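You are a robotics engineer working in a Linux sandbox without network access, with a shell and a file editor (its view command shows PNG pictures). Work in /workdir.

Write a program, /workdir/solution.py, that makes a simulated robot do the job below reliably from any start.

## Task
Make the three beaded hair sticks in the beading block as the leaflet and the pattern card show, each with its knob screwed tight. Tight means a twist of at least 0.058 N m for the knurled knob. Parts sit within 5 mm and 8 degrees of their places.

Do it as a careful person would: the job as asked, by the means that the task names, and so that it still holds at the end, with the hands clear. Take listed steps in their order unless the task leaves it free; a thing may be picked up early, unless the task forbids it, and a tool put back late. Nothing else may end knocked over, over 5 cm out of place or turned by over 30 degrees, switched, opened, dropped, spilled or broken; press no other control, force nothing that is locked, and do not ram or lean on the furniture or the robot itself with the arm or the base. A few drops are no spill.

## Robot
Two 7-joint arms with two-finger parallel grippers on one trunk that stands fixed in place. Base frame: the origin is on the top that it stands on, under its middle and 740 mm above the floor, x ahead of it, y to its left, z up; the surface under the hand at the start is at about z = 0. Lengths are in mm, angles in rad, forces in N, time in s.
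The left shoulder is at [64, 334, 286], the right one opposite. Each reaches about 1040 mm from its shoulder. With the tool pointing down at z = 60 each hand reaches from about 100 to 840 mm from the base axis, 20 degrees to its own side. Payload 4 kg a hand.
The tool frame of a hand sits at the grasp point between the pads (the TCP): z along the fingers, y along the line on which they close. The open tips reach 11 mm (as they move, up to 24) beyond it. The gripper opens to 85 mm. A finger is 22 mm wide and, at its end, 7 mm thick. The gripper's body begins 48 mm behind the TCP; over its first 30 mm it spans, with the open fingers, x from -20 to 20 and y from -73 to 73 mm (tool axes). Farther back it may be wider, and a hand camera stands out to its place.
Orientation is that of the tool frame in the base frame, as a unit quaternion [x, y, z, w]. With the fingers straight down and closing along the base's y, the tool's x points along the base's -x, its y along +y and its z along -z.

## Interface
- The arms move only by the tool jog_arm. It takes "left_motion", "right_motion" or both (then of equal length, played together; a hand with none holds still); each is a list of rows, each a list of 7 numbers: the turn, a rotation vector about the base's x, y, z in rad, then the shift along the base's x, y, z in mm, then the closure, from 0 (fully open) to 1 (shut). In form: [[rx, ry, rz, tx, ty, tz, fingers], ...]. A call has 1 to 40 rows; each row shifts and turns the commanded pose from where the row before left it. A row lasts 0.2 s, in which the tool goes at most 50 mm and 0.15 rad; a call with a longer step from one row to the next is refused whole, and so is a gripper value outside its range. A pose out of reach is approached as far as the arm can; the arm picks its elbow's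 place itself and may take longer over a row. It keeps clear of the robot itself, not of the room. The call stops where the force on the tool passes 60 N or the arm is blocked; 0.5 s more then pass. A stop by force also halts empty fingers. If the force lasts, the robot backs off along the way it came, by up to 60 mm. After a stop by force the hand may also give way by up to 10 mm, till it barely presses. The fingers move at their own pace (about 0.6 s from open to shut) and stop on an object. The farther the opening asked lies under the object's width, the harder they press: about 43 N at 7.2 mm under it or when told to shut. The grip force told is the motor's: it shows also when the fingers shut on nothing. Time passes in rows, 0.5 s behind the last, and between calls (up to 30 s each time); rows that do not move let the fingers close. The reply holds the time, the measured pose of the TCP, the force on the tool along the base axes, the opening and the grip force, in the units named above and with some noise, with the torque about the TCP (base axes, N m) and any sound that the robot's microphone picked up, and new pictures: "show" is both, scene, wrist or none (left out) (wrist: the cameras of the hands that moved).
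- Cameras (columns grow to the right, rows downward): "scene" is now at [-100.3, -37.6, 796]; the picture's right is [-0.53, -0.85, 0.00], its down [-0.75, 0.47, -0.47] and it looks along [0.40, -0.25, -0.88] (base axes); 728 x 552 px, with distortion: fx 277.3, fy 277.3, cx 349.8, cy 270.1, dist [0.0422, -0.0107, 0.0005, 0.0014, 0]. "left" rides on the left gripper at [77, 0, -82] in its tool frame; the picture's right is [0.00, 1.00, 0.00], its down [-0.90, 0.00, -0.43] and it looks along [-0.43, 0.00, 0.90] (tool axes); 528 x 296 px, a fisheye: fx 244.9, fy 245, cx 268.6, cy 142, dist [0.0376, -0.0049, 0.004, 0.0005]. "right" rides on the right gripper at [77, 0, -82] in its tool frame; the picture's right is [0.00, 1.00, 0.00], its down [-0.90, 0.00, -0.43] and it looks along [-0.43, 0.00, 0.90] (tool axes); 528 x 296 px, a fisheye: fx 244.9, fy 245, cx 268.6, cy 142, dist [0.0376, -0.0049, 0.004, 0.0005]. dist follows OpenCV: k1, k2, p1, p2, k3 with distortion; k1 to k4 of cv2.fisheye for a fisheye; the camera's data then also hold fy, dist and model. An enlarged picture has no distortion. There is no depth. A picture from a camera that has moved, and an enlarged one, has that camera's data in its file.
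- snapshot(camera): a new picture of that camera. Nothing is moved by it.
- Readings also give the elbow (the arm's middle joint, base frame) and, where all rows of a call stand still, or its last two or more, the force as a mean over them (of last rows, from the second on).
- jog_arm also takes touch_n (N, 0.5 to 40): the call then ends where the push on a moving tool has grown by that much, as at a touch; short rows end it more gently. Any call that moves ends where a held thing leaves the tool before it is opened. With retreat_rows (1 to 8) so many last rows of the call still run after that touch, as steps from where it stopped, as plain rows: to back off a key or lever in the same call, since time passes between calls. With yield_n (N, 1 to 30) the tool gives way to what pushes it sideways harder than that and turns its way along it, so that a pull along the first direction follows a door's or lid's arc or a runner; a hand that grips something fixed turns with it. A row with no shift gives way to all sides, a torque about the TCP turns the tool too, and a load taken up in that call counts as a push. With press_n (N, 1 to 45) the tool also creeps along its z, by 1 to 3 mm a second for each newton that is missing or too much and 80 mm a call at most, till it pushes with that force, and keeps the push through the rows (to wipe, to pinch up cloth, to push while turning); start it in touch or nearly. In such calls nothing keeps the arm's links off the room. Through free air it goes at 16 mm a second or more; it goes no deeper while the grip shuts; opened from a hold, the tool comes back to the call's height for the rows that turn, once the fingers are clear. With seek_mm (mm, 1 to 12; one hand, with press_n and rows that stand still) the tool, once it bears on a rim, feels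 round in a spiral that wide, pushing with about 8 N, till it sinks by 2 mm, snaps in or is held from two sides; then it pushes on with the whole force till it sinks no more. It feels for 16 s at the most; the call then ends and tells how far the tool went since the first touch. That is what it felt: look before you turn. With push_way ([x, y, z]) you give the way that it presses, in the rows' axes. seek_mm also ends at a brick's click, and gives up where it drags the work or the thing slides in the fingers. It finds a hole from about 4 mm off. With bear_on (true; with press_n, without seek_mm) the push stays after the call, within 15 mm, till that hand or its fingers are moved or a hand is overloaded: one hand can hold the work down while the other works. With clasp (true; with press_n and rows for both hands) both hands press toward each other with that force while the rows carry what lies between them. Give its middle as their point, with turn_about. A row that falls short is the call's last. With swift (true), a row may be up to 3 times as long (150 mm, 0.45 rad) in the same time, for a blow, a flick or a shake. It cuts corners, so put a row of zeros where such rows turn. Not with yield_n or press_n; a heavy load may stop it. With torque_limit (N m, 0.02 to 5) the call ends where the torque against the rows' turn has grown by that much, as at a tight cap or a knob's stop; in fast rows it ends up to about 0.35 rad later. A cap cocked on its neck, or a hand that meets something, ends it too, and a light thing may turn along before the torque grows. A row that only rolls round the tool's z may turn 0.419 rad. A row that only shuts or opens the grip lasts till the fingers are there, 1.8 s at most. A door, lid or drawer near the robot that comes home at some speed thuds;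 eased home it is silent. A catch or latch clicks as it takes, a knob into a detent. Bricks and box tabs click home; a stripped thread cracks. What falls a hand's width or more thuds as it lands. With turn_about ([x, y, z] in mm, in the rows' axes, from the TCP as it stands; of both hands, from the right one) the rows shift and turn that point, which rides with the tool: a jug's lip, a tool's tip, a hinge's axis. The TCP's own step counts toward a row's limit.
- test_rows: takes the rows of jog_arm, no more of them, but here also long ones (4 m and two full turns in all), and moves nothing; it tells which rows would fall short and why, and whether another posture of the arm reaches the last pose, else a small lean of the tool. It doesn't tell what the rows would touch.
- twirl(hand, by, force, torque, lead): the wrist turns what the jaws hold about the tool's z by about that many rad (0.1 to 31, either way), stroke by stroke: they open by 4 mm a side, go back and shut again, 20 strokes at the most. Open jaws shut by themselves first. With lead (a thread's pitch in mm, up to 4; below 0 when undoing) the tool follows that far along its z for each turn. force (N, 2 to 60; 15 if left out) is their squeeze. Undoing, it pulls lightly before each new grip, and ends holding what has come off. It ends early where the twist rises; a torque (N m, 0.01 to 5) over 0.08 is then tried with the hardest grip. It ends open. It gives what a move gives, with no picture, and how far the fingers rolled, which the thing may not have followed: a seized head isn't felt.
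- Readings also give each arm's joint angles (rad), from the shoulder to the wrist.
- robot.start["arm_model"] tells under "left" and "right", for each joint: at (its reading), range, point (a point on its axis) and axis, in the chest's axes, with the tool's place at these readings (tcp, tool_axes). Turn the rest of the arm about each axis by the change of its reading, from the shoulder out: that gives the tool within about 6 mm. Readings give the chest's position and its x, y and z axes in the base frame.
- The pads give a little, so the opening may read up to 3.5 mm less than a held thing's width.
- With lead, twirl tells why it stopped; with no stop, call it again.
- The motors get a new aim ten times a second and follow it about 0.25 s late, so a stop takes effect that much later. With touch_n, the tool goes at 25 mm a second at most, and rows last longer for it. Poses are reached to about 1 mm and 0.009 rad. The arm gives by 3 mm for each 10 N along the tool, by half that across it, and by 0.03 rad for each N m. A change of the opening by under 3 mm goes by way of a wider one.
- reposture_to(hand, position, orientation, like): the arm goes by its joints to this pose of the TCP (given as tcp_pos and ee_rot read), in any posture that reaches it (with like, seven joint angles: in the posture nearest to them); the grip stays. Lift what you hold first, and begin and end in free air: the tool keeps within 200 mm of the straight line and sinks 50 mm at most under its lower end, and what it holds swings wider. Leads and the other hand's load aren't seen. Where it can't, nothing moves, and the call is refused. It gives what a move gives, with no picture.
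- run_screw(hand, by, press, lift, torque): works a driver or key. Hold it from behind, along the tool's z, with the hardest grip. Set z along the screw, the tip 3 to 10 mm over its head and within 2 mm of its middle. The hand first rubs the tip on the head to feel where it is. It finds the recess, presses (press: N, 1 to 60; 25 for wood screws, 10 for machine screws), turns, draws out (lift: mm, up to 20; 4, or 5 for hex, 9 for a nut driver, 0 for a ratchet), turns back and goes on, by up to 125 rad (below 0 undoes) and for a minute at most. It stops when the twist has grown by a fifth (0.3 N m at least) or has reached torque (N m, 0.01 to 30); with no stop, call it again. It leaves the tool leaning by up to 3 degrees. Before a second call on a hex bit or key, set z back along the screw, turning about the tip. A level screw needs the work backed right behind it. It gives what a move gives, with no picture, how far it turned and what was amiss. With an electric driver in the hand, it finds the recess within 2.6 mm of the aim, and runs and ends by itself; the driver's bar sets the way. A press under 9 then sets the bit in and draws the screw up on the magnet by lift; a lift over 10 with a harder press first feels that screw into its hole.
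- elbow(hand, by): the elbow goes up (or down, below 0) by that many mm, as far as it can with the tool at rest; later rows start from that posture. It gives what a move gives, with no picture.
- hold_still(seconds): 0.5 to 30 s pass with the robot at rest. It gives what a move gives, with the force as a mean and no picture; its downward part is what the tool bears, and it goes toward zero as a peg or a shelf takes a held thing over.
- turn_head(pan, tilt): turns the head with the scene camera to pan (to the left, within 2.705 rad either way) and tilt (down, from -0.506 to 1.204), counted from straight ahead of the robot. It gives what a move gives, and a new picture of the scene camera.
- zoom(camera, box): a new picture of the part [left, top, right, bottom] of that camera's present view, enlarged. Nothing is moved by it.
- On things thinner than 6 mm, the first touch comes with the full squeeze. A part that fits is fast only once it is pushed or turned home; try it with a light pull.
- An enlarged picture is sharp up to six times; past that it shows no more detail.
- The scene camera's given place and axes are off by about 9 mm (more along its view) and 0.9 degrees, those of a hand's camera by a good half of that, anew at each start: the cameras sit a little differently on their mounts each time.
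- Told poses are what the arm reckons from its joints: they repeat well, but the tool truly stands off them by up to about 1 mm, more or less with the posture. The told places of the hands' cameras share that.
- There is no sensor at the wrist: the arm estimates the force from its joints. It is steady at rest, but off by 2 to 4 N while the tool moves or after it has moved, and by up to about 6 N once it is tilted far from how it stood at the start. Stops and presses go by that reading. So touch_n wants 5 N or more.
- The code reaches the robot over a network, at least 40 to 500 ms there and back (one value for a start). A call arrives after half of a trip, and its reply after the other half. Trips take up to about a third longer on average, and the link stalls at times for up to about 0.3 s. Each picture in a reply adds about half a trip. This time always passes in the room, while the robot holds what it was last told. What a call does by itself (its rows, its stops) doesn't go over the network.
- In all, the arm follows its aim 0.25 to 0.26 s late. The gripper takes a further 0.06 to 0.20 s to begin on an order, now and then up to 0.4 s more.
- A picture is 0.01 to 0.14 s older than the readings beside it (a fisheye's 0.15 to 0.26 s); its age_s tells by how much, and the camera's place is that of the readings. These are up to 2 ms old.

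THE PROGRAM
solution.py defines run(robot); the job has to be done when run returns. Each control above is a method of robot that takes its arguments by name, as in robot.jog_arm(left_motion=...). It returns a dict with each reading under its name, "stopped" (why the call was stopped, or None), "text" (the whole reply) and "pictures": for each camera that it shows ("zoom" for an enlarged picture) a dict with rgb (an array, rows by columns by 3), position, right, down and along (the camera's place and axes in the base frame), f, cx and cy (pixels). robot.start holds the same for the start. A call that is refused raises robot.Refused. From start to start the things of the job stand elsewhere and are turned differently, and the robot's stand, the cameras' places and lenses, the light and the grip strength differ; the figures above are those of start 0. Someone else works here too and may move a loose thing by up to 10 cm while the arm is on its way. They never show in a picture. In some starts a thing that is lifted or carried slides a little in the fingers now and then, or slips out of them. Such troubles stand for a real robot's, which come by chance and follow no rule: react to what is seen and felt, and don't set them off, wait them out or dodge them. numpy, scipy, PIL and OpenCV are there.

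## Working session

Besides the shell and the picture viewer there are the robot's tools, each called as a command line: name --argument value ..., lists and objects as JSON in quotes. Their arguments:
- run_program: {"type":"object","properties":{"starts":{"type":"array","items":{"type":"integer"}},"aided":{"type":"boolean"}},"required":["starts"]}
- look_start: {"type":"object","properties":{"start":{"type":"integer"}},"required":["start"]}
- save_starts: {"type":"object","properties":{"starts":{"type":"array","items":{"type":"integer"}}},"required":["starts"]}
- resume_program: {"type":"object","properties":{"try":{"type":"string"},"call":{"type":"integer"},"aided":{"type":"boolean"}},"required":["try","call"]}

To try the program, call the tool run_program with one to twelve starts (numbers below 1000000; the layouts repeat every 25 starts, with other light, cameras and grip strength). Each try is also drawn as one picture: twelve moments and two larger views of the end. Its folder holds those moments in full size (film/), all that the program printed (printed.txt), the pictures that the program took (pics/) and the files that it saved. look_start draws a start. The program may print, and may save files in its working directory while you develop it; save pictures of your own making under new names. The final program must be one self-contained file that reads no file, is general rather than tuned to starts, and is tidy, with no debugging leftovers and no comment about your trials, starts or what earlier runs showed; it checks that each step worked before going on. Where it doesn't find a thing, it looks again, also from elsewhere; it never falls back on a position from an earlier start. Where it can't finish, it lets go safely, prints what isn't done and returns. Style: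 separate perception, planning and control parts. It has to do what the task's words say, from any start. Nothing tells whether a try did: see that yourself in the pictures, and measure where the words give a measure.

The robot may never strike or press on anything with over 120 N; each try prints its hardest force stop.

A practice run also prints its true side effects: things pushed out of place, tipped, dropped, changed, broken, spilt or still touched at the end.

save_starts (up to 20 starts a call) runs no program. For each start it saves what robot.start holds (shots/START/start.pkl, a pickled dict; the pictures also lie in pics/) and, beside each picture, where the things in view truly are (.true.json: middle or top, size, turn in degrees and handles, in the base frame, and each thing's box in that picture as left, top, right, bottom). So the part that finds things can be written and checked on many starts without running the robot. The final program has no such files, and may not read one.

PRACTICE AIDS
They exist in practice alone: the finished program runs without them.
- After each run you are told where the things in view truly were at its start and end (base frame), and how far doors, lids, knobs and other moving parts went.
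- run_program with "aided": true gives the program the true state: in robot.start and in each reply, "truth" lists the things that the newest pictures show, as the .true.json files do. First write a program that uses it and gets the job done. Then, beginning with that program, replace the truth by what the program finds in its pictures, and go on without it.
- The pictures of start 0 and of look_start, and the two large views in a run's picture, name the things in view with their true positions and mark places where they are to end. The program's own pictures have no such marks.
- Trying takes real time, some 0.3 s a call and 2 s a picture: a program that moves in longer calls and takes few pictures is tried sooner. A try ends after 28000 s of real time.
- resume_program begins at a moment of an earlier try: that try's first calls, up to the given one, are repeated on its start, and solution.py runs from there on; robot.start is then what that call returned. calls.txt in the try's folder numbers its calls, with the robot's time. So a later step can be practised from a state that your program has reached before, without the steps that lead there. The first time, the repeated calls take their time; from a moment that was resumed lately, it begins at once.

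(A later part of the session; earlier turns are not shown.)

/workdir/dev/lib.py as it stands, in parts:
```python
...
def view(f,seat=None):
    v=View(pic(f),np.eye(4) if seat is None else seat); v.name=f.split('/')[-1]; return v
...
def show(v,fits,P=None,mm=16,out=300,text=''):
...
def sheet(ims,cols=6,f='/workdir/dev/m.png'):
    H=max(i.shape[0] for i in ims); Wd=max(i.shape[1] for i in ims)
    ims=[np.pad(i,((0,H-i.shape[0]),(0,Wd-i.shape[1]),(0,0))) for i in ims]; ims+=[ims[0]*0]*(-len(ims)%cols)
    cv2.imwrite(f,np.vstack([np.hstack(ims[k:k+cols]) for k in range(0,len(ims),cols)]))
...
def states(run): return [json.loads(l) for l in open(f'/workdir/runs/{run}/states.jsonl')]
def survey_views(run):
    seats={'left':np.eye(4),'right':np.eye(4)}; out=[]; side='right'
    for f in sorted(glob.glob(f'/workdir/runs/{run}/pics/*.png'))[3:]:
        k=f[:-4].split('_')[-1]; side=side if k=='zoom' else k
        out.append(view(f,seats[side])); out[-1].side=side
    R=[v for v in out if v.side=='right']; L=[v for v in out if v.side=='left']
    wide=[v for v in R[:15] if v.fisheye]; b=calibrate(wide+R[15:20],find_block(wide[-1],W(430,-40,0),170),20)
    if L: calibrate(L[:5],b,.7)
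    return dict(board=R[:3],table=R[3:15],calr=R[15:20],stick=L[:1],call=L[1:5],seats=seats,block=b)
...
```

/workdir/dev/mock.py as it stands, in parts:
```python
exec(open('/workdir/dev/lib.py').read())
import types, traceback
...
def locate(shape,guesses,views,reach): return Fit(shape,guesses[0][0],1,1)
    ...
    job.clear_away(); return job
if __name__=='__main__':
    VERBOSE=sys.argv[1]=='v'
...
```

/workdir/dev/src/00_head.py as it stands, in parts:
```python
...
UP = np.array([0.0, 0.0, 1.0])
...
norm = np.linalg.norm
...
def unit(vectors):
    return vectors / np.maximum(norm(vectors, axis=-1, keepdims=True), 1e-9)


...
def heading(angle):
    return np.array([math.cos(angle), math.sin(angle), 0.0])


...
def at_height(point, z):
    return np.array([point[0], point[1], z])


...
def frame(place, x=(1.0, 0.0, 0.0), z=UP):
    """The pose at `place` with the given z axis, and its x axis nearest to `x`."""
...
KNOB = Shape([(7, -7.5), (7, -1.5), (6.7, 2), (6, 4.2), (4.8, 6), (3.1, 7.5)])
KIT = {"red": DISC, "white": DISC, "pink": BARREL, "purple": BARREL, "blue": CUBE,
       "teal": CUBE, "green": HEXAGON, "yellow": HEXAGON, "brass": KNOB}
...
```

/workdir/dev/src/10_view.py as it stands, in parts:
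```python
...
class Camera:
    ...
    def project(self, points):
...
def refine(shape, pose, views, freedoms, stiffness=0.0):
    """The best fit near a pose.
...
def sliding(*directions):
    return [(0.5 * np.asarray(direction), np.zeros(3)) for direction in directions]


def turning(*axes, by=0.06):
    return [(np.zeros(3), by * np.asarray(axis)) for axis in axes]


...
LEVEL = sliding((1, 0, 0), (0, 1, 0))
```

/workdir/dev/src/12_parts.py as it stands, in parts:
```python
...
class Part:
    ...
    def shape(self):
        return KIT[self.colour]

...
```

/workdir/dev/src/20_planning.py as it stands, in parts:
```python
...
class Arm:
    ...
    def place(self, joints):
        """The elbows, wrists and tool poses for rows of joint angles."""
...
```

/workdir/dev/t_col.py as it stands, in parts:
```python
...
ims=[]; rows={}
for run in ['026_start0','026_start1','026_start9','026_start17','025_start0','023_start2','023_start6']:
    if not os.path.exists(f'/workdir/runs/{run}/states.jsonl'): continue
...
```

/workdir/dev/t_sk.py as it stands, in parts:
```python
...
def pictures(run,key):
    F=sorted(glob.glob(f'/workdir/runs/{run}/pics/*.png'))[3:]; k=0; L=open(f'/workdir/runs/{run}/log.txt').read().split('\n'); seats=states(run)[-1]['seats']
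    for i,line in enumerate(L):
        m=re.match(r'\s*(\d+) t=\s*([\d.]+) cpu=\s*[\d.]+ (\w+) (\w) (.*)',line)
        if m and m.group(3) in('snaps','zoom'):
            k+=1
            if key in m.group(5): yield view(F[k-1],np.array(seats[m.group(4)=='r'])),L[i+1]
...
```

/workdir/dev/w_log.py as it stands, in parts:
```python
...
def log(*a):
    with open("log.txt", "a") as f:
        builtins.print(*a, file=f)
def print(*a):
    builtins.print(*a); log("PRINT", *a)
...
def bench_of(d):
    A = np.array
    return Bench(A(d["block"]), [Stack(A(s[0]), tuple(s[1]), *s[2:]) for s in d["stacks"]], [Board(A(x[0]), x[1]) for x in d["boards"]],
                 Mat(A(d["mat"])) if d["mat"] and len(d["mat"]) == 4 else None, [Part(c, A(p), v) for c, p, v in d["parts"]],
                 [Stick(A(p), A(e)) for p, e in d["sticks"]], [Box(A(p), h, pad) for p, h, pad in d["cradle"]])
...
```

```bash
cd /workdir; cp solution.py dev/sol_030.py; cat dev/mock_a.txt | tr '\n' ' '; echo; grep -n -B16 "did not shut" runs/030_start2/log.txt | cut -c1-215 | head -20;  grep -n "measure_part ('yellow\|PRINT" runs/030_start2/log.txt | cut -c1-215 | tail -22 | head -12
```

```text
== layout 6    sim 1008 cpu 60 == layout 7    sim 983 cpu 52 == layout 8    sim 1030 cpu 67 == layout 9    sim 1043 cpu 72 == layout 10    sim 1034 cpu 52 == layout 11    sim 1045 cpu 68 
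573- 467 t= 662.0 cpu= 0.0 zoom r [[227, 58, 315, 146]] close_up<examine<take<fetch<add_bead
574-      * is_shown (True, 'yellow', 0.71, 'yellow', array([ 366.4, -104.4,    6. ]), 'TRUE hexagon bead [ 367.  -103.9    6. ] tilt 0 yaw -53.0')
575-      * measure_part ('yellow', array([ 365.2, -104.1,    7. ]), ('yellow', 'q=0.78 at=[ 366.4 -104.4    6. ] axis=[0.0, 0.0, 1.0]'), 'TRUE hexagon bead [ 367.  -103.9    6. ] tilt 0 yaw -53.0')
576- 468 t= 672.0 cpu= 1.1 repos r [] [ 474.7 -187.5  139.8] o=28.2 g=0 F=[ 1.  -0.6  1.3] q=[-1.69, 0.85, -0.86, 1.97, 0.15, 1.3, 2.4] dq=0.03 reach<take<fetch<add_bead
577- 469 t= 672.0 cpu= 0.0 test_ r [2] reach<take<fetch<add_bead
578- 470 t= 673.3 cpu= 0.0 jog_a r [3] [ 407.2 -135.7   62.6] o=28.2 g=0 F=[ 1.1 -1.2  0.2] glide<reach<take<fetch<add_bead
579- 471 t= 674.4 cpu= 0.0 hold_ r [0.5] [ 407.4 -135.8   62.8] o=28.2 g=0 F=[ 1.  -1.4 -0.1] wait<close_up<examine<take<fetch<add_bead
580- 472 t= 674.4 cpu= 0.0 zoom r [[228, 120, 316, 208]] close_up<examine<take<fetch<add_bead
581-      * is_shown (True, 'yellow', 0.72, 'yellow', array([ 366.6, -104.5,    6. ]), 'TRUE hexagon bead [ 367.  -103.9    6. ] tilt 0 yaw -53.0')
582-      * measure_part ('yellow', array([ 366.4, -104.4,    6. ]), ('yellow', 'q=0.79 at=[ 366.6 -104.5    6. ] axis=[0.0, 0.0, 1.0]'), 'TRUE hexagon bead [ 367.  -103.9    6. ] tilt 0 yaw -53.0')
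583- 473 t= 674.4 cpu= 1.1 test_ r [2] reach<take<fetch<add_bead
584- 474 t= 676.7 cpu= 0.0 jog_a r [1] [ 407.4 -135.8   62.8] o=28.2 g=0 F=[ 0.8 -1.3 -0.2] glide<reach<take<fetch<add_bead
585- 475 t= 679.5 cpu= 0.0 jog_a r [11, 8] [ 374.2 -110.7   26.3] o=28.2 g=0 F=[ 1.3 -2.   0.1] feel_to<pick_up<take<fetch<add_bead
586- 476 t= 680.5 cpu= 0.0 jog_a r [1] [ 374.3 -110.8   26.4] o=0.0 g=16 F=[ 1.1 -1.6  0.1] grip<pick_up<take<fetch<add_bead
587- 477 t= 681.8 cpu= 0.0 jog_a r [1] [ 374.3 -110.8   26.4] o=28.2 g=0 F=[ 1.1 -1.7  0.1] open_to<pick_up<take<fetch<add_bead
588- 478 t= 683.6 cpu= 0.0 jog_a r [6] [ 474.6 -188.5  139.8] o=28.2 g=0 F=[-0.5 -0.9 -0.2] glide<pick_up<take<fetch<add_bead
589:PRINT trying again: the fingers did not shut on what they went for
604:      * measure_part ('yellow', array([ 284.7, -124.5,    7. ]), ('yellow', 'q=0.78 at=[ 285.6 -123.5    6. ] axis=[0.0, 0.0, 1.0]'), 'TRUE hexagon bead [ 285.7 -123.     6. ] tilt 0 yaw -65.0')
613:      * measure_part ('yellow', array([ 285.6, -123.5,    6. ]), ('yellow', 'q=0.76 at=[ 285.5 -123.5    6. ] axis=[0.0, 0.0, 1.0]'), 'TRUE hexagon bead [ 285.7 -123.     6. ] tilt 0 yaw -65.0')
614:PRINT trying again: the left hand has no way to where it is needed
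623:      * measure_part ('yellow', array([ 285.5, -123.5,    6. ]), ('yellow', 'q=0.78 at=[ 284.3 -123.7    6. ] axis=[0.0, 0.0, 1.0]'), 'TRUE hexagon bead [ 285.7 -123.     6. ] tilt 0 yaw -65.0')
631:      * measure_part ('yellow', array([ 284.3, -123.7,    6. ]), ('yellow', 'q=0.75 at=[ 285.6 -123.1    6. ] axis=[0.0, 0.0, 1.0]'), 'TRUE hexagon bead [ 285.7 -123.     6. ] tilt 0 yaw -65.0')
632:PRINT trying again: the left hand has no way to where it is needed
641:      * measure_part ('yellow', array([ 285.6, -123.1,    6. ]), ('yellow', 'q=0.78 at=[ 284.5 -123.5    6. ] axis=[0.0, 0.0, 1.0]'), 'TRUE hexagon bead [ 285.7 -123.     6. ] tilt 0 yaw -65.0')
650:      * measure_part ('yellow', array([ 284.5, -123.5,    6. ]), ('yellow', 'q=0.59 at=[ 285.4 -123.4    6. ] axis=[0.0, 0.0, 1.0]'), 'TRUE hexagon bead [ 285.7 -123.     6. ] tilt 0 yaw -65.0')
660:      * measure_part ('yellow', array([ 285.4, -123.4,    6. ]), ('yellow', 'q=0.76 at=[ 285.4 -123.1    6. ] axis=[0.0, 0.0, 1.0]'), 'TRUE hexagon bead [ 285.7 -123.     6. ] tilt 0 yaw -65.0')
661:PRINT trying again: the left hand has no way to where it is needed
670:      * measure_part ('yellow', array([ 285.4, -123.1,    6. ]), ('yellow', 'q=0.78 at=[ 284.7 -123.6    6. ] axis=[0.0, 0.0, 1.0]'), 'TRUE hexagon bead [ 285.7 -123.     6. ] tilt 0 yaw -65.0')
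678:      * measure_part ('yellow', array([ 284.7, -123.6,    6. ]), ('yellow', 'q=0.75 at=[ 285.8 -123.4    6. ] axis=[0.0, 0.0, 1.0]'), 'TRUE hexagon bead [ 285.7 -123.     6. ] tilt 0 yaw -65.0')
```

View /workdir/runs/030_start0/film.png

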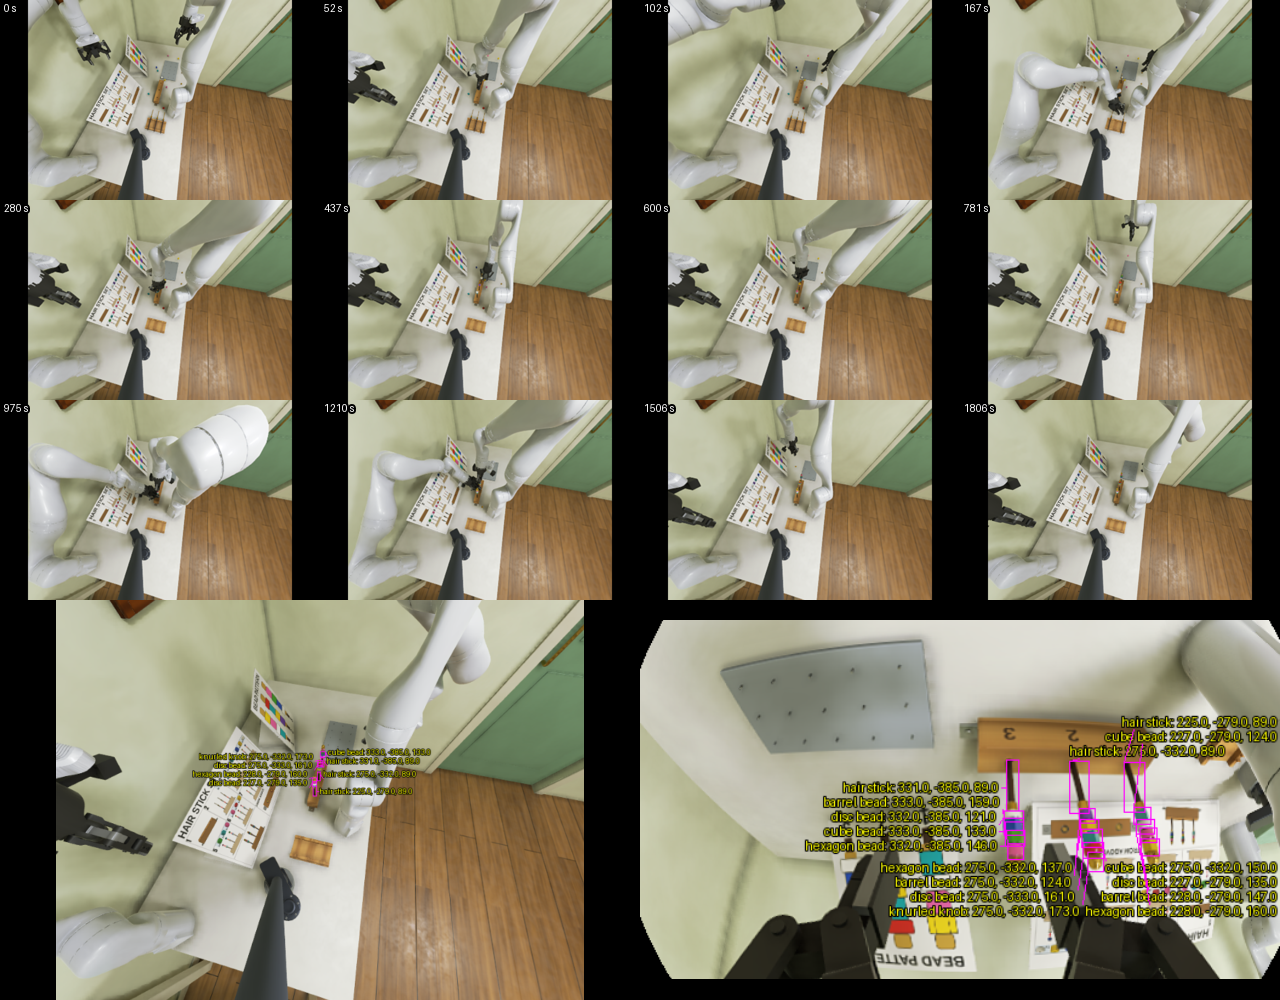

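```bash
cd /workdir; n=$(grep -n "knob is not on its" runs/030_start0/log.txt | cut -d: -f1); sed -n "$((n-42)),$((n))p" runs/030_start0/log.txt | grep -v "test_\|hold_ \|zoom" | sed 's/cpu= *[0-9.]* //; s/<add_knob//' | cut -c1-200; echo ...; grep -n "PRINT\|STEP add_knob\|measure_part ('brass\|twirl" runs/030_start0/log.txt | cut -c1-200 | sed 's/cpu= *[0-9.]* //'
```

```text
 645 t=1006.2 jog_a r [1] [ 716.7 -215.7  206.8] o=26.0 g=0 F=[-1.8 -0.2  0.7] open_to<reach<take<fetch
 646 t=1007.4 jog_a r [3] [ 715.9 -215.9   80.5] o=26.0 g=0 F=[-1.4  1.3  0.1] glide<reach<take<fetch
      * is_shown (True, 'brass', 0.62, 'brass', array([ 715.9, -216. ,    7.5]), 'TRUE knurled knob [ 483.7 -243.2    8. ] tilt 0 yaw -144.0')
      * measure_part ('brass', array([ 716. , -216.1,    7.5]), ('brass', 'q=0.65 at=[ 715.9 -216.     7.5] axis=[0.0, 0.0, 1.0]'), 'TRUE knurled knob [ 483.7 -243.2    8. ] tilt 0 yaw -144.0')
 650 t=1011.1 jog_a r [2] [ 715.5 -216.7   80.5] o=26.0 g=0 F=[-1.1 -0.4  0.5] glide<reach<take<fetch
 651 t=1014.1 jog_a r [12, 8] [ 716.2 -216.    25.5] o=26.0 g=0 F=[1.2 0.3 0.3] feel_to<pick_up<take<fetch
 652 t=1015.3 jog_a r [1] [ 715.9 -216.    25.4] o=13.2 g=43 F=[0.6 0.2 0.4] grip<pick_up<take<fetch
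 653 t=1017.1 jog_a r [6] [ 715.9 -216.3  196.2] o=13.2 g=43 F=[-0.8  0.7 -0.3] glide<pick_up<take<fetch
 654 t=1019.7 repos r [] [ 550.4 -189.8  239.9] o=13.2 g=43 F=[ 1.8 -0.4 -0.5] q=[-1.38, 0.16, -0.09, 2.07, -0.47, 1.22, -0.84] dq=0.09 reach<go_to<rest
 655 t=1024.8 repos l [] [420.9  32.  258.2] o=60.1 g=0 F=[-2.4  2.5  0.8] q=[0.84, 0.76, 0.02, 1.18, -0.86, 1.2, -1.42] dq=0.02 reach
 657 t=1026.1 jog_a l [1] [421.2  32.2 258.3] o=27.9 g=0 F=[-1.9  2.8  0.9] open_to<reach
 658 t=1027.5 jog_a l [4] [427.  -12.8 108.7] o=27.9 g=0 F=[-1.9  3.1  0. ] glide<reach
 659 t=1029.5 jog_a l [7, 10] [430.4 -34.9  86.1] o=27.9 g=0 F=[-2.1  3.  -0.1] feel_to
 660 t=1036.2 repos r [] [430.8 -40.2 260.5] o=13.2 g=43 F=[-1.1 -0.8  1. ] q=[-0.04, -0.16, -0.01, 2.16, -0.0, 1.14, 1.07] dq=0.02 reach<come_over<screw_on
 662 t=1037.1 jog_a r [1] [431.3 -44.5 225.3] o=13.2 g=43 F=[-2.1 -0.7  0.2] glide<sight<put_on<start<screw_on
      * measure_held (array([ 0.1,  0. , 17.9]), 'q=0.67 at=[-1.9  0.1 17.9] axis=[-0.0, -0.0, -1.0]', array([431.5, -46.4, 207.7]), 'TRUE disc bead [426.4 -44.5 161. ] tilt 2 yaw -15.0')
      * measure_tip (array([426.4, -44.2, 173. ]), array([ -4.3,  -3.9, 123. ]), 'TRUE hair stick [427.8 -41.7  89. ] tilt 2 yaw -20.0')
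 665 t=1039.9 jog_a r [4] [425.6 -42.6 203.6] o=13.2 g=43 F=[-0.6  0.9  0.1] glide<line_up<put_on<start<screw_on
 666 t=1042.9 jog_a r [13, 6] [425.7 -41.6 196.1] o=13.2 g=42 F=[-0.9  1.2  0.4] STOP stopped in row 12 (right hand): the force on the tool change feel_to<put_on<start<screw_on
 667 t=1044.3 jog_a r [4] [430.3 -39.  196.2] o=13.2 g=43 F=[-0.7  0.8  0.2] glide<start<screw_on
 668 t=1045.7 jog_a l [1] [430.4 -34.6  86.1] o=7.3 g=43 F=[-1.9  2.9  0.7] grip<hold<start<screw_on
 669 t=1051.7 jog_a r [27] [430.8 -42.4 196.4] o=13.2 g=43 F=[-1.5  0.3 -0.1] glide<start<screw_on
 670 t=1052.9 jog_a r [1] [430.8 -42.5 196.3] o=36.1 g=0 F=[-1.5  0.5  0.2] open_to<find_knob<centre_on_knob<run_down<screw_on
 671 t=1055.0 jog_a r [4] [431.7 -42.4 196.1] o=35.6 g=0 F=[-2.7 -3.7  0.1] find_knob<centre_on_knob<run_down<screw_on
 674 t=1058.3 jog_a r [4] [430.2 -42.3 196.1] o=36.1 g=0 F=[ 0.3 -0.4 -0.3] find_knob<centre_on_knob<run_down<screw_on
      * is_shown (False, 'brass', 0.32, 'red', array([428.8, -48.7, 174.1]), 'TRUE disc bead [429.9 -41.  162. ] tilt 1 yaw -15.0')
 677 t=1061.0 jog_a r [3] [430.  -42.4 260.6] o=36.1 g=0 F=[ 0.3 -0.6 -1.8] glide<rise<screw_on
 678 t=1062.2 jog_a l [1] [430.3 -34.7  85.9] o=27.9 g=0 F=[-1.9  3.   0.9] open_to
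 679 t=1066.4 repos r [] [ 550.6 -190.8  239.8] o=36.1 g=0 F=[ 0.4  0.3 -0.4] q=[-2.02, 0.26, -0.86, 2.05, -0.32, 1.14, -1.03] dq=0.04 reach<go_to<rest
 680 t=1067.6 jog_a r [1] [ 550.6 -190.7  239.8] o=60.1 g=0 F=[ 0.6  0.3 -0.7] open_to<reach<go_to<rest
 681 t=1070.0 jog_a l [9] [421.7  33.  258.1] o=27.9 g=0 F=[-2.4  2.9 -0.4] glide
PRINT trying again: the knob is not on its stick
...
723:==== STEP add_knob [array([355.7, -40.3,  50. ])] t 811.6
730:      * measure_part ('brass', array([ 576.5, -225. ,    7. ]), ('brass', 'q=0.61 at=[ 575.5 -225.7    7.5] axis=[0.0, 0.0, 1.0]'), 'TRUE knurled knob [ 483.7 -243.2    8. ] tilt 0 yaw -144.0')
737:      * measure_part ('brass', array([ 575.5, -225.7,    7.5]), ('brass', 'q=0.65 at=[ 575.6 -225.5    7.5] axis=[0.0, 0.0, 1.0]'), 'TRUE knurled knob [ 483.7 -243.2    8. ] tilt 0 yaw -144.0')
778: 622 t= 962.6 twirl r [3.5, 60, 0.07540000000000001, 0.7] [354.5 -39.7 195.5] o=21.1 g=0 F=[-0.8  0.8  0.4] STOP the twist at the wrist rose to the torque asked for | fingers rolled: 0.03
779: 623 t= 974.7 twirl r [1, 60, 0.07540000000000001, 0.7] [354.7 -39.7 195.4] o=21.1 g=0 F=[ 0.7  0.3 -0.7] STOP the twist at the wrist rose to the torque asked for | fingers rolled: 0.035 
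794:==== STEP add_knob [array([430.7, -40.3,  50. ])] t 992.4
803:      * measure_part ('brass', array([ 716.7, -215.9,    7. ]), ('brass', 'q=0.60 at=[ 716.  -216.1    7.5] axis=[0.0, 0.0, 1.0]'), 'TRUE knurled knob [ 483.7 -243.2    8. ] tilt 0 yaw -144.0')
810:      * measure_part ('brass', array([ 716. , -216.1,    7.5]), ('brass', 'q=0.65 at=[ 715.9 -216.     7.5] axis=[0.0, 0.0, 1.0]'), 'TRUE knurled knob [ 483.7 -243.2    8. ] tilt 0 yaw -144.0')
847:PRINT trying again: the knob is not on its stick
856:      * measure_part ('brass', array([ 485.3, -243.1,    7. ]), ('brass', 'q=0.67 at=[ 483.8 -243.3    7.5] axis=[0.0, 0.0, 1.0]'), 'TRUE knurled knob [ 483.7 -243.2    8. ] tilt 0 yaw -144.0')
864:      * measure_part ('brass', array([ 483.8, -243.3,    7.5]), ('brass', 'q=0.71 at=[ 484.  -243.6    7.5] axis=[0.0, 0.0, 1.0]'), 'TRUE knurled knob [ 483.7 -243.2    8. ] tilt 0 yaw -144.0')
882:      * measure_part ('brass', array([ 601.2, -229.8,    7.5]), ('brass', 'q=0.63 at=[ 600.9 -230.4    7.5] axis=[0.0, 0.0, 1.0]'), 'TRUE knurled knob [ 601.  -230.5    8. ] tilt 0 yaw -173.0')
889:      * measure_part ('brass', array([ 600.9, -230.4,    7.5]), ('brass', 'q=0.68 at=[ 600.9 -230.1    7.5] axis=[0.0, 0.0, 1.0]'), 'TRUE knurled knob [ 601.  -230.5    8. ] tilt 0 yaw -173.0')
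931: 754 t=1270.4 twirl r [3.5, 60, 0.07540000000000001, 0.7] [429.9 -40.  194.4] o=20.0 g=0 F=[-0.4  0.   0. ] STOP the twist at the wrist rose to the torque asked for | fingers rolled: 0.03
932: 755 t=1282.5 twirl r [1, 60, 0.07540000000000001, 0.7] [429.9 -39.8 194.3] o=20.0 g=0 F=[ 1.   0.  -0.3] STOP the twist at the wrist rose to the torque asked for | fingers rolled: 0.035 
947:==== STEP add_knob [array([505.7, -40.2,  50. ])] t 1300.6
955:      * measure_part ('brass', array([545.3, -33.5,   7. ]), ('brass', 'q=0.43 at=[548.8 -35.8   7. ] axis=[-0.73, -0.68, 0.0]'), 'TRUE hair stick [504.2 -38.9  89. ] tilt 1 yaw -34.0')
964:      * measure_part ('brass', array([548.8, -35.8,   7. ]), None, 'TRUE hair stick [504.2 -38.9  89. ] tilt 1 yaw -34.0')
969:PRINT trying again: the brass part is not where it was
998:      * measure_part ('brass', array([300.7, -99.4,   7. ]), ('brass', 'q=0.66 at=[300.5 -98.1   7. ] axis=[0.77, -0.64, 0.0]'), 'TRUE hair stick [356.4 -38.2  89. ] tilt 2 yaw -62.0')
1007:      * measure_part ('brass', array([300.5, -98.1,   7. ]), ('brass', 'q=0.78 at=[301.  -98.4   7. ] axis=[0.75, -0.66, 0.0]'), 'TRUE hair stick [356.4 -38.2  89. ] tilt 2 yaw -62.0')
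1015:      * measure_part ('brass', array([301. , -98.4,   7. ]), ('brass', 'q=0.67 at=[301.2 -98.6   7. ] axis=[0.76, -0.65, 0.0]'), 'TRUE hair stick [356.4 -38.2  89. ] tilt 2 yaw -62.0')
1022:PRINT trying again: the left hand fell short
1030:      * measure_part ('brass', array([301.2, -98.6,   7. ]), None, 'TRUE hair stick [356.4 -38.2  89. ] tilt 2 yaw -62.0')
1035:PRINT trying again: the brass part is not where it was
1041:      * measure_part ('brass', array([ 332.4, -124.2,    7. ]), ('brass', 'q=0.55 at=[ 332.  -124.1    7. ] axis=[-0.37, 0.93, 0.0]'), 'TRUE hair stick [356.4 -38.2  89. ] tilt 2 yaw -62.0')
1049:      * measure_part ('brass', array([ 332. , -124.1,    7. ]), ('brass', 'q=0.52 at=[ 332.1 -123.9    7. ] axis=[-0.35, 0.94, 0.0]'), 'TRUE hair stick [356.4 -38.2  89. ] tilt 2 yaw -62.0')
1073:      * measure_part ('brass', array([690.8,  59.9,   7. ]), ('brass', 'q=0.77 at=[691.1  60.3   7. ] axis=[0.86, 0.51, 0.0]'), 'TRUE hair stick [504.2 -38.9  89. ] tilt 1 yaw -34.0')
1080:      * measure_part ('brass', array([691.1,  60.3,   7. ]), ('brass', 'q=0.70 at=[691.3  60.4   7. ] axis=[0.87, 0.49, 0.0]'), 'TRUE hair stick [504.2 -38.9  89. ] tilt 1 yaw -34.0')
1098:      * measure_part ('brass', array([721.1,  69.9,  25.7]), ('brass', 'q=0.44 at=[729.6  61.9   7. ] axis=[-0.24, 0.97, 0.0]'), 'TRUE hair stick [504.2 -38.9  89. ] tilt 1 yaw -34.0')
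1106:      * measure_part ('brass', array([729.6,  61.9,   7. ]), ('brass', 'q=0.68 at=[732.   60.4   7. ] axis=[-0.86, -0.5, 0.0]'), 'TRUE hair stick [504.2 -38.9  89. ] tilt 1 yaw -34.0')
1127:      * measure_part ('brass', array([720.7,  60.1,  26.1]), ('brass', 'q=0.47 at=[714.7  53.8   7. ] axis=[1.0, 0.03, 0.0]'), 'TRUE hair stick [504.2 -38.9  89. ] tilt 1 yaw -34.0')
1134:      * measure_part ('brass', array([714.7,  53.8,   7. ]), ('brass', 'q=0.63 at=[710.5  49.2   7. ] axis=[-1.0, -0.04, 0.0]'), 'TRUE hair stick [504.2 -38.9  89. ] tilt 1 yaw -34.0')
1157:      * measure_part ('brass', array([770.7,  60. ,  17.5]), ('brass', 'q=0.68 at=[769.5  57.3   7.5] axis=[0.0, 0.0, 1.0]'), 'TRUE hair stick [504.2 -38.9  89. ] tilt 1 yaw -34.0')
1164:      * measure_part ('brass', array([769.5,  57.3,   7.5]), ('brass', 'q=0.71 at=[769.3  57.4   7.5] axis=[0.0, 0.0, 1.0]'), 'TRUE hair stick [504.2 -38.9  89. ] tilt 1 yaw -34.0')
1206: 986 t=1769.2 twirl r [3.5, 60, 0.07540000000000001, 0.7] [504.3 -39.2 194.7] o=20.0 g=0 F=[1.1 0.3 0.5] STOP the twist at the wrist rose to the torque asked for | fingers rolled: 0.035 
1207: 987 t=1781.4 twirl r [1, 60, 0.07540000000000001, 0.7] [504.5 -39.2 194.7] o=21.1 g=0 F=[ 0.4 -0.3 -2.1] STOP the twist at the wrist rose to the torque asked for | fingers rolled: 0.035
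1224:PRINT stick 1 is done
1225:PRINT stick 2 is done
1226:PRINT stick 3 is done
```

```bash
cd /workdir; for r in 026_start1 026_start17 030_start12 030_start9; do echo == $r; grep "twirl\|PRINT.*knob\|is_shown.*brass.*17[0-9]\.\|bear<\|put_on<start.*STOP\|STOP.*put_on<start" runs/$r/log.txt | sed 's/cpu= *[0-9.]* //; s/<add_knob//; s/STOP the twist at the wrist rose to the torque asked for/ROSE/; s/0.07540000000000001/.075/; s/, .TRUE.*//; s/STOP stopped in row/row/; s/(right hand).*//; s/<screw_on//; s/twirl<withstands<tighten//' | cut -c1-130 | awk '/bear</{l=$0;next} {if(l)print l; l=""; print}'; done
```

```text
== 026_start1
 599 t= 952.8 jog_a r [13, 6] [353.4 -45.4 195.6] o=13.2 F=[ 2.3  0.1 -1.6] row 13 
      * is_shown (True, 'brass', 0.5, 'brass', array([354.2, -39.4, 177.7])
 619 t=1064.6 twirl r [4, 25, 0.08990000000000001, 0.7] [354.5 -39.2 195. ] o=20.1 F=[ 1.7 -1.9 -2.4] ROSE | fingers rolled: 0.908
      * is_shown (True, 'brass', 0.46, 'brass', array([353.8, -38.4, 173.8])
== 026_start17
 596 t= 972.0 jog_a r [13, 6] [351.9 -44.2 195.7] o=13.2 F=[0.8 0.  0.9] row 13 
      * is_shown (True, 'brass', 0.54, 'brass', array([354.8, -39.3, 177.5])
 616 t=1079.0 twirl r [4, 25, 0.08990000000000001, 0.7] [354.6 -38.8 195. ] o=20.0 F=[-1.3  0.3 -0.5] ROSE | fingers rolled: 0.035
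      * is_shown (True, 'brass', 0.48, 'brass', array([354.5, -38.6, 173.8])
== 030_start12
 538 t= 888.5 jog_a r [13, 6] [360.1 -40.8 195.4] o=13.1 g=20 F=[-0.4 -2.  -0.3] row 13 
 553 t= 914.8 jog_a l [3] [356.5 -35.4  85.9] o=7.0 g=20 F=[-13.5   9.5   7. ] bear<brace
      * is_shown (True, 'brass', 0.45, 'brass', array([362.8, -39.9, 175.9])
 569 t=1016.0 twirl r [3.5, 60, .075, 0.7] [362.3 -38.5 194.5] o=21.1 g=0 F=[-1.1 -2.2  0.5] ROSE | fingers rolled: 0.977 
 570 t=1028.6 twirl r [1, 60, .075, 0.7] [362.2 -38.  194.5] o=21.1 g=0 F=[ 0.5 -2.1 -0.9] ROSE | fingers rolled: 0.035 
      * is_shown (True, 'brass', 0.52, 'brass', array([362.1, -39.9, 173.4])
 615 t=1113.2 jog_a r [13, 6] [432.7 -43.4 195.1] o=13.4 g=19 F=[ 1.2 -1.3 -0.4] row 13 
 627 t=1135.8 jog_a l [3] [433.9 -36.1  86.3] o=7.7 g=20 F=[-8.1 18.2  6.8] bear<brace
      * is_shown (True, 'brass', 0.49, 'brass', array([437. , -43.2, 176.1])
 643 t=1252.2 twirl r [3.5, 60, .075, 0.7] [437.9 -43.5 194.9] o=21.1 g=0 F=[ 0.  -2.2 -1.1] ROSE | fingers rolled: 1.065 
 644 t=1265.0 twirl r [1, 60, .075, 0.7] [437.8 -43.6 194.9] o=21.1 g=0 F=[ 0.7 -1.  -0.7] ROSE | fingers rolled: 0.035 
      * is_shown (True, 'brass', 0.44, 'brass', array([437.6, -45.5, 173. ])
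 688 t=1351.9 jog_a r [13, 6] [507.9 -39.4 195. ] o=13.1 g=20 F=[-0.3 -3.3  1.8] row 13 
 700 t=1373.3 jog_a l [3] [507.5 -36.8  85.5] o=7.7 g=20 F=[-9.9 13.   4.4] bear<brace
      * is_shown (True, 'brass', 0.49, 'brass', array([511.8, -46.6, 176.7])
 717 t=1490.4 twirl r [3.5, 60, .075, 0.7] [511.7 -45.5 194.1] o=21.1 g=0 F=[ 1.4 -1.9  2.1] ROSE | fingers rolled: 0.733 
 718 t=1503.2 twirl r [1, 60, .075, 0.7] [511.6 -45.6 194.4] o=21.1 g=0 F=[ 0.4 -3.1 -0.3] ROSE | fingers rolled: 0.035 
      * is_shown (True, 'brass', 0.48, 'brass', array([511.8, -45.9, 173.2])
== 030_start9
      * is_shown (True, 'brass', 0.64, 'brass', array([ 759.9, -233.6,    7.5])
      * is_shown (True, 'brass', 0.64, 'brass', array([ 759.9, -233.6,    7.5])
 571 t= 834.8 jog_a r [13, 6] [354.  -42.5 195.8] o=13.1 g=21 F=[-1.4  1.4  1.9] row 13 
 590 t= 862.7 jog_a l [3] [350.8 -34.4  85.9] o=7.6 g=21 F=[-18.   -9.9   0.6] bear<brace
      * is_shown (True, 'brass', 0.53, 'brass', array([355.4, -30.7, 178.3])
 607 t= 961.1 twirl r [3.5, 60, .075, 0.7] [355.1 -31.7 195.2] o=21.2 g=0 F=[-0.1  0.6  0.6] ROSE | fingers rolled: 0.593 
 608 t= 976.0 twirl r [1, 60, .075, 0.7] [355.6 -31.  194.6] o=20.3 g=0 F=[-0.3  0.7  0.1] ROSE | fingers rolled: 0.524 
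      * is_shown (True, 'brass', 0.45, 'brass', array([356.3, -33. , 175.6])
PRINT trying again: the knob is not down on its beads
 645 t=1028.9 jog_a l [3] [351.3 -34.9  85.8] o=7.6 g=21 F=[-18.   -8.6  -0.8] bear<brace
      * is_shown (True, 'brass', 0.4, 'brass', array([355.6, -32.3, 175.4])
 662 t=1137.4 twirl r [3.5, 60, .075, 0.7] [355.5 -31.7 194.6] o=21.2 g=0 F=[-1.3 -0.1 -0.9] ROSE | fingers rolled: 0.681 
 663 t=1150.3 twirl r [1, 60, .075, 0.7] [355.8 -31.7 194.4] o=20.3 g=0 F=[-0.2  0.  -0.1] ROSE | fingers rolled: 0.035 
      * is_shown (True, 'brass', 0.48, 'brass', array([356.5, -32.9, 174.9])
      * is_shown (True, 'brass', 0.63, 'brass', array([ 503.2, -176.6,    7.5])
      * is_shown (True, 'brass', 0.62, 'brass', array([ 502.8, -177. ,    7.5])
 730 t=1265.1 jog_a r [13, 6] [427.6 -34.4 195.4] o=13.1 g=21 F=[-2.8  0.6  1. ] row 12 
 742 t=1284.4 jog_a l [3] [433.1 -35.3  85.8] o=7.2 g=21 F=[-10.9  16.6   5. ] bear<brace
      * is_shown (True, 'brass', 0.42, 'brass', array([436. , -41.3, 177.1])
 758 t=1396.7 twirl r [3.5, 60, .075, 0.7] [436.5 -41.1 194.7] o=21.2 g=0 F=[ 0.3 -0.1 -0.8] ROSE | fingers rolled: 0.559 
 759 t=1409.1 twirl r [1, 60, .075, 0.7] [436.6 -41.2 194.8] o=21.2 g=0 F=[-1.2 -0.1 -0.3] ROSE | fingers rolled: 0.035 
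      * is_shown (True, 'brass', 0.43, 'brass', array([435.4, -43.1, 173.6])
 803 t=1485.0 jog_a r [13, 6] [510.1 -36.1 195.8] o=13.7 g=21 F=[-0.6  0.2  0.7] row 13 
 816 t=1506.5 jog_a l [3] [506.4 -34.7  86.4] o=7.6 g=21 F=[-14.1  12.2   7. ] bear<brace
      * is_shown (True, 'brass', 0.49, 'brass', array([510.7, -42.5, 177.5])
 833 t=1619.9 twirl r [3.5, 60, .075, 0.7] [510.7 -42.6 194.9] o=21.6 g=0 F=[-0.5 -2.2  0.6] ROSE | fingers rolled: 0.541 
 834 t=1632.1 twirl r [1, 60, .075, 0.7] [510.6 -42.4 195.1] o=21.6 g=0 F=[-1.1 -1.3 -0.7] ROSE | fingers rolled: 0.035 
      * is_shown (True, 'brass', 0.51, 'brass', array([511.5, -42.3, 173.6])
```

```bash
cd /workdir; cat > dev/pp.py <<'E'
"""pp.py RUN CALL... : sheet of the pictures taken at these calls"""
exec(open('/workdir/dev/lib.py').read())
import re
def shots(run):
    F=sorted(glob.glob(f'/workdir/runs/{run}/pics/*.png'))[3:]; k=0; out={}
    for line in open(f'/workdir/runs/{run}/log.txt'):
        m=re.match(r'\s*(\d+) t=\s*([\d.]+) cpu=\s*[\d.]+ (\w+) (\w) (.*)',line)
        if m and m.group(3) in('snaps','zoom'): out[int(m.group(1))]=(F[k],m.group(4),m.group(5)); k+=1
    return out
def vw(run,S,n): return view(S[n][0],np.array(states(run)[-1]['seats'][S[n][1]=='r']))
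if __name__=='__main__':
    run=sys.argv[1]; S=shots(run); ims=[]
    for a in sys.argv[2:]:
        lo,hi=(map(int,a.split('-')) if '-' in a else (int(a),int(a)))
        for n in S:
            if lo<=n<=hi:
                im=cv2.imread(S[n][0]); im=cv2.resize(im,None,fx=260/im.shape[0],fy=260/im.shape[0])[:,:260] if im.shape[0]==im.shape[1] else cv2.resize(im,(260,146))
                cv2.putText(im,str(n),(3,13),0,.45,(0,0,255),1); ims.append(im)
    sheet(ims,min(5,len(ims)))
E
python dev/pp.py 030_start0 663-676 745-747 585-605
```

```text
(no output)
```

View /workdir/dev/m.png

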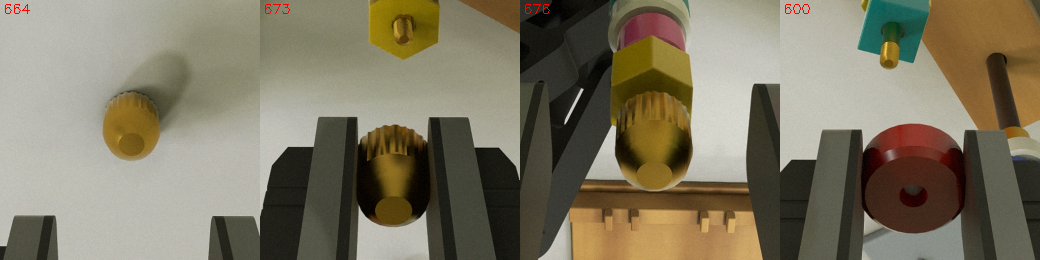

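```bash
cd /workdir; ls runs/030_start0/pics/*.png | wc -l; ls runs/030_start0/pics/*.png | sed 's#.*/##' | sort -n | tr '\n' ' ' | tail -c 900; echo; grep -c "snaps\|zoom" runs/030_start0/log.txt; grep "zoom\|snaps" runs/030_start0/log.txt | awk '{print $1}' | tr '\n' ' ' | tail -c 400
```

```text
155
ng 567_zoom.png 574_zoom.png 591_zoom.png 596_zoom.png 606_zoom.png 613_zoom.png 619_zoom.png 624_zoom.png 634_zoom.png 640_zoom.png 645_zoom.png 650_zoom.png 667_zoom.png 677_zoom.png 680_zoom.png 697_zoom.png 700_zoom.png 713_zoom.png 718_zoom.png 735_zoom.png 744_zoom.png 747_zoom.png 759_zoom.png 766_zoom.png 782_zoom.png 787_zoom.png 804_zoom.png 814_zoom.png 817_zoom.png 834_zoom.png 837_zoom.png 849_zoom.png 856_zoom.png 859_left.png 860_zoom.png 866_right.png 867_zoom.png 868_zoom.png 871_right.png 872_zoom.png 873_zoom.png 877_right.png 878_zoom.png 879_zoom.png 882_right.png 883_zoom.png 884_zoom.png 888_zoom.png 895_zoom.png 901_zoom.png 913_zoom.png 916_right.png 917_zoom.png 921_zoom.png 928_zoom.png 950_zoom.png 955_zoom.png 971_zoom.png 978_zoom.png 997_zoom.png 1002_zoom.png 1024_zoom.png 1029_zoom.png 1045_zoom.png 1054_zoom.png 1057_zoom.png 1075_zoom.png 1078_zoom.png 
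152
267 277 283 288 294 310 314 324 330 335 340 350 357 362 368 386 392 397 403 413 420 427 432 437 453 457 467 473 478 482 492 498 503 510 526 531 541 548 553 558 568 574 579 584 600 609 612 627 630 643 648 664 673 676 688 694 710 715 731 741 744 759 762 774 781 784 785 791 792 793 796 797 798 801 802 803 806 807 808 812 819 825 837 840 841 845 851 871 876 892 898 917 922 942 947 963 972 975 991 994 
```

```bash
cd /workdir; sed -i "s#F=sorted(glob.glob(f'/workdir/runs/{run}/pics/\*.png'))\[3:\]#F=sorted(glob.glob(f'/workdir/runs/{run}/pics/*.png'),key=lambda f:int(f.split('/')[-1].split('_')[0]))[3:]#" dev/pp.py dev/t_sk.py; python dev/pp.py 030_start0 600-612 663-676 731-744 963
```

```text
(no output)
```

View /workdir/dev/m.png

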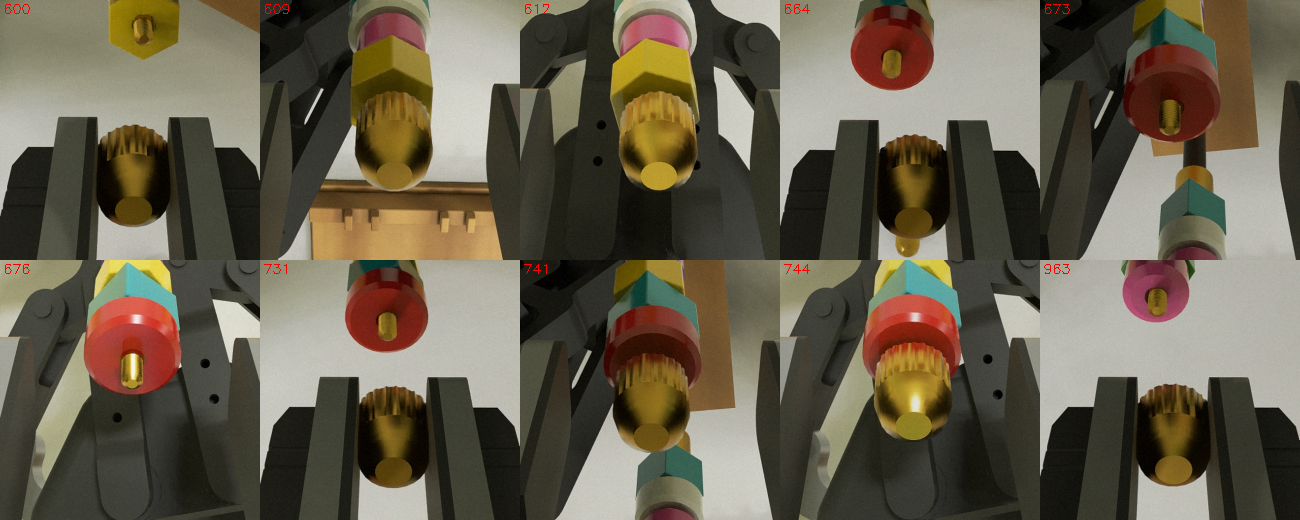

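```bash
cd /workdir; cat > dev/t_gap.py <<'E'
_p=open('/workdir/dev/pp.py').read(); exec(_p[:_p.index("if __name__")])
ims=[]
for run in['030_start0','030_start9','030_start12','026_start1','026_start17','026_start9']:
    S=shots(run); st=states(run)[-1]; b=bench_of(st); N=[n for n in S if 'find_knob' in S[n][2]]
    for n,m in zip(N[::2],N[1::2]):
        V=[vw(run,S,n),vw(run,S,m)]
        stack=min(b.stacks,key=lambda s:norm(V[1].project(s.tip)-V[1].size/2)); stack.beads=4
        guesses=[(frame(at_height(stack.hole,stack.seat+7.5+gap)),LEVEL+sliding(UP)) for gap in np.linspace(0,4.2,4)]
        f=locate(KNOB,guesses,V,10); axis=unit(f.place-at_height(stack.hole,40))
        f2=refine(KNOB,frame(f.place,z=axis),V,LEVEL+sliding(UP))
        sh=KIT[stack.wanted[-1]]
        G=[(frame(f2.place-axis*(7.5+gap+sh.height/2),heading(spin),axis),LEVEL+sliding(UP)+turning(UP)*(not sh.is_round)) for gap in(0,2,4) for spin in np.arange(0,sh.pitch-.1,.2)]
        g=locate(sh,G,V,1)
        d=f2.place-g.place
        print(run[4:],n,'pre ' if 'run_down' in S[n][2] else 'post',stack.wanted[-1],'abs',round(f.place[2]-173.5,1),round(f2.place[2]-173.5,1),'rel',round(d@axis-7.5-sh.height/2,1),'off',round(norm(np.cross(d,axis)),1),'q',round(f2.quality,2),round(g.quality,2))
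        ims.append(show(V[1],[f2,g],mm=20,out=200,text=str(n)))
sheet(ims[:21],7)
E
python dev/t_gap.py
```

```text
start0 609 pre  yellow abs 4.0 4.0 rel 3.6 off 0.5 q 0.65 0.55
start0 627 post yellow abs 0.3 0.3 rel -0.3 off 0.5 q 0.56 0.52
start0 673 pre  red abs 1.4 1.3 rel 0.3 off 1.6 q 0.28 0.14
start0 741 pre  red abs 3.4 3.4 rel 3.4 off 0.5 q 0.47 0.33
start0 759 post red abs -1.3 -1.4 rel -0.2 off 0.7 q 0.53 0.41
start0 972 pre  pink abs 3.5 3.5 rel 3.4 off 0.8 q 0.47 0.4
start0 991 post pink abs 0.3 0.0 rel -0.0 off 0.9 q 0.49 0.38
start9 593 pre  yellow abs 6.1 5.3 rel 1.9 off 1.1 q 0.52 0.45
start9 612 post yellow abs 2.2 2.2 rel 0.2 off 0.5 q 0.58 0.58
start9 648 pre  yellow abs 1.0 1.6 rel -0.9 off 0.3 q 0.52 0.5
start9 667 post yellow abs 1.2 1.5 rel 0.6 off 1.7 q 0.51 0.42
start9 745 pre  red abs 3.2 3.3 rel 2.7 off 0.3 q 0.48 0.38
start9 763 post red abs -0.7 0.0 rel 0.7 off 0.3 q 0.58 0.54
start9 819 pre  pink abs 3.9 3.7 rel 4.5 off 0.5 q 0.5 0.35
start9 838 post pink abs -0.3 -0.7 rel 0.1 off 0.5 q 0.5 0.36
start12 556 pre  yellow abs 2.7 2.9 rel 3.6 off 0.4 q 0.59 0.55
start12 574 post yellow abs -0.0 -0.2 rel -0.3 off 0.4 q 0.62 0.58
start12 630 pre  red abs 2.4 2.5 rel 3.7 off 0.2 q 0.53 0.37
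start12 648 post red abs -1.7 -2.4 rel -0.6 off 1.0 q 0.49 0.35
start12 703 pre  pink abs 2.9 3.4 rel 4.0 off 0.3 q 0.6 0.39
start12 722 post pink abs -0.7 -0.4 rel 0.9 off 0.6 q 0.56 0.37
start1 606 pre  yellow abs 4.8 4.8 rel 3.5 off 0.4 q 0.61 0.56
start1 623 post yellow abs 0.6 0.5 rel -0.0 off 0.3 q 0.58 0.54
start17 603 pre  yellow abs 4.2 4.2 rel 3.5 off 0.4 q 0.63 0.57
start17 620 post yellow abs 0.1 0.1 rel -0.1 off 0.5 q 0.57 0.54
start9 550 pre  yellow abs 4.7 4.7 rel 3.9 off 0.4 q 0.68 0.56
start9 586 pre  yellow abs 1.4 1.7 rel -0.6 off 0.8 q 0.6 0.55
start9 623 pre  yellow abs 1.3 1.2 rel -0.3 off 0.6 q 0.57 0.53
start9 641 post yellow abs 1.3 1.2 rel -0.3 off 0.6 q 0.62 0.55
```

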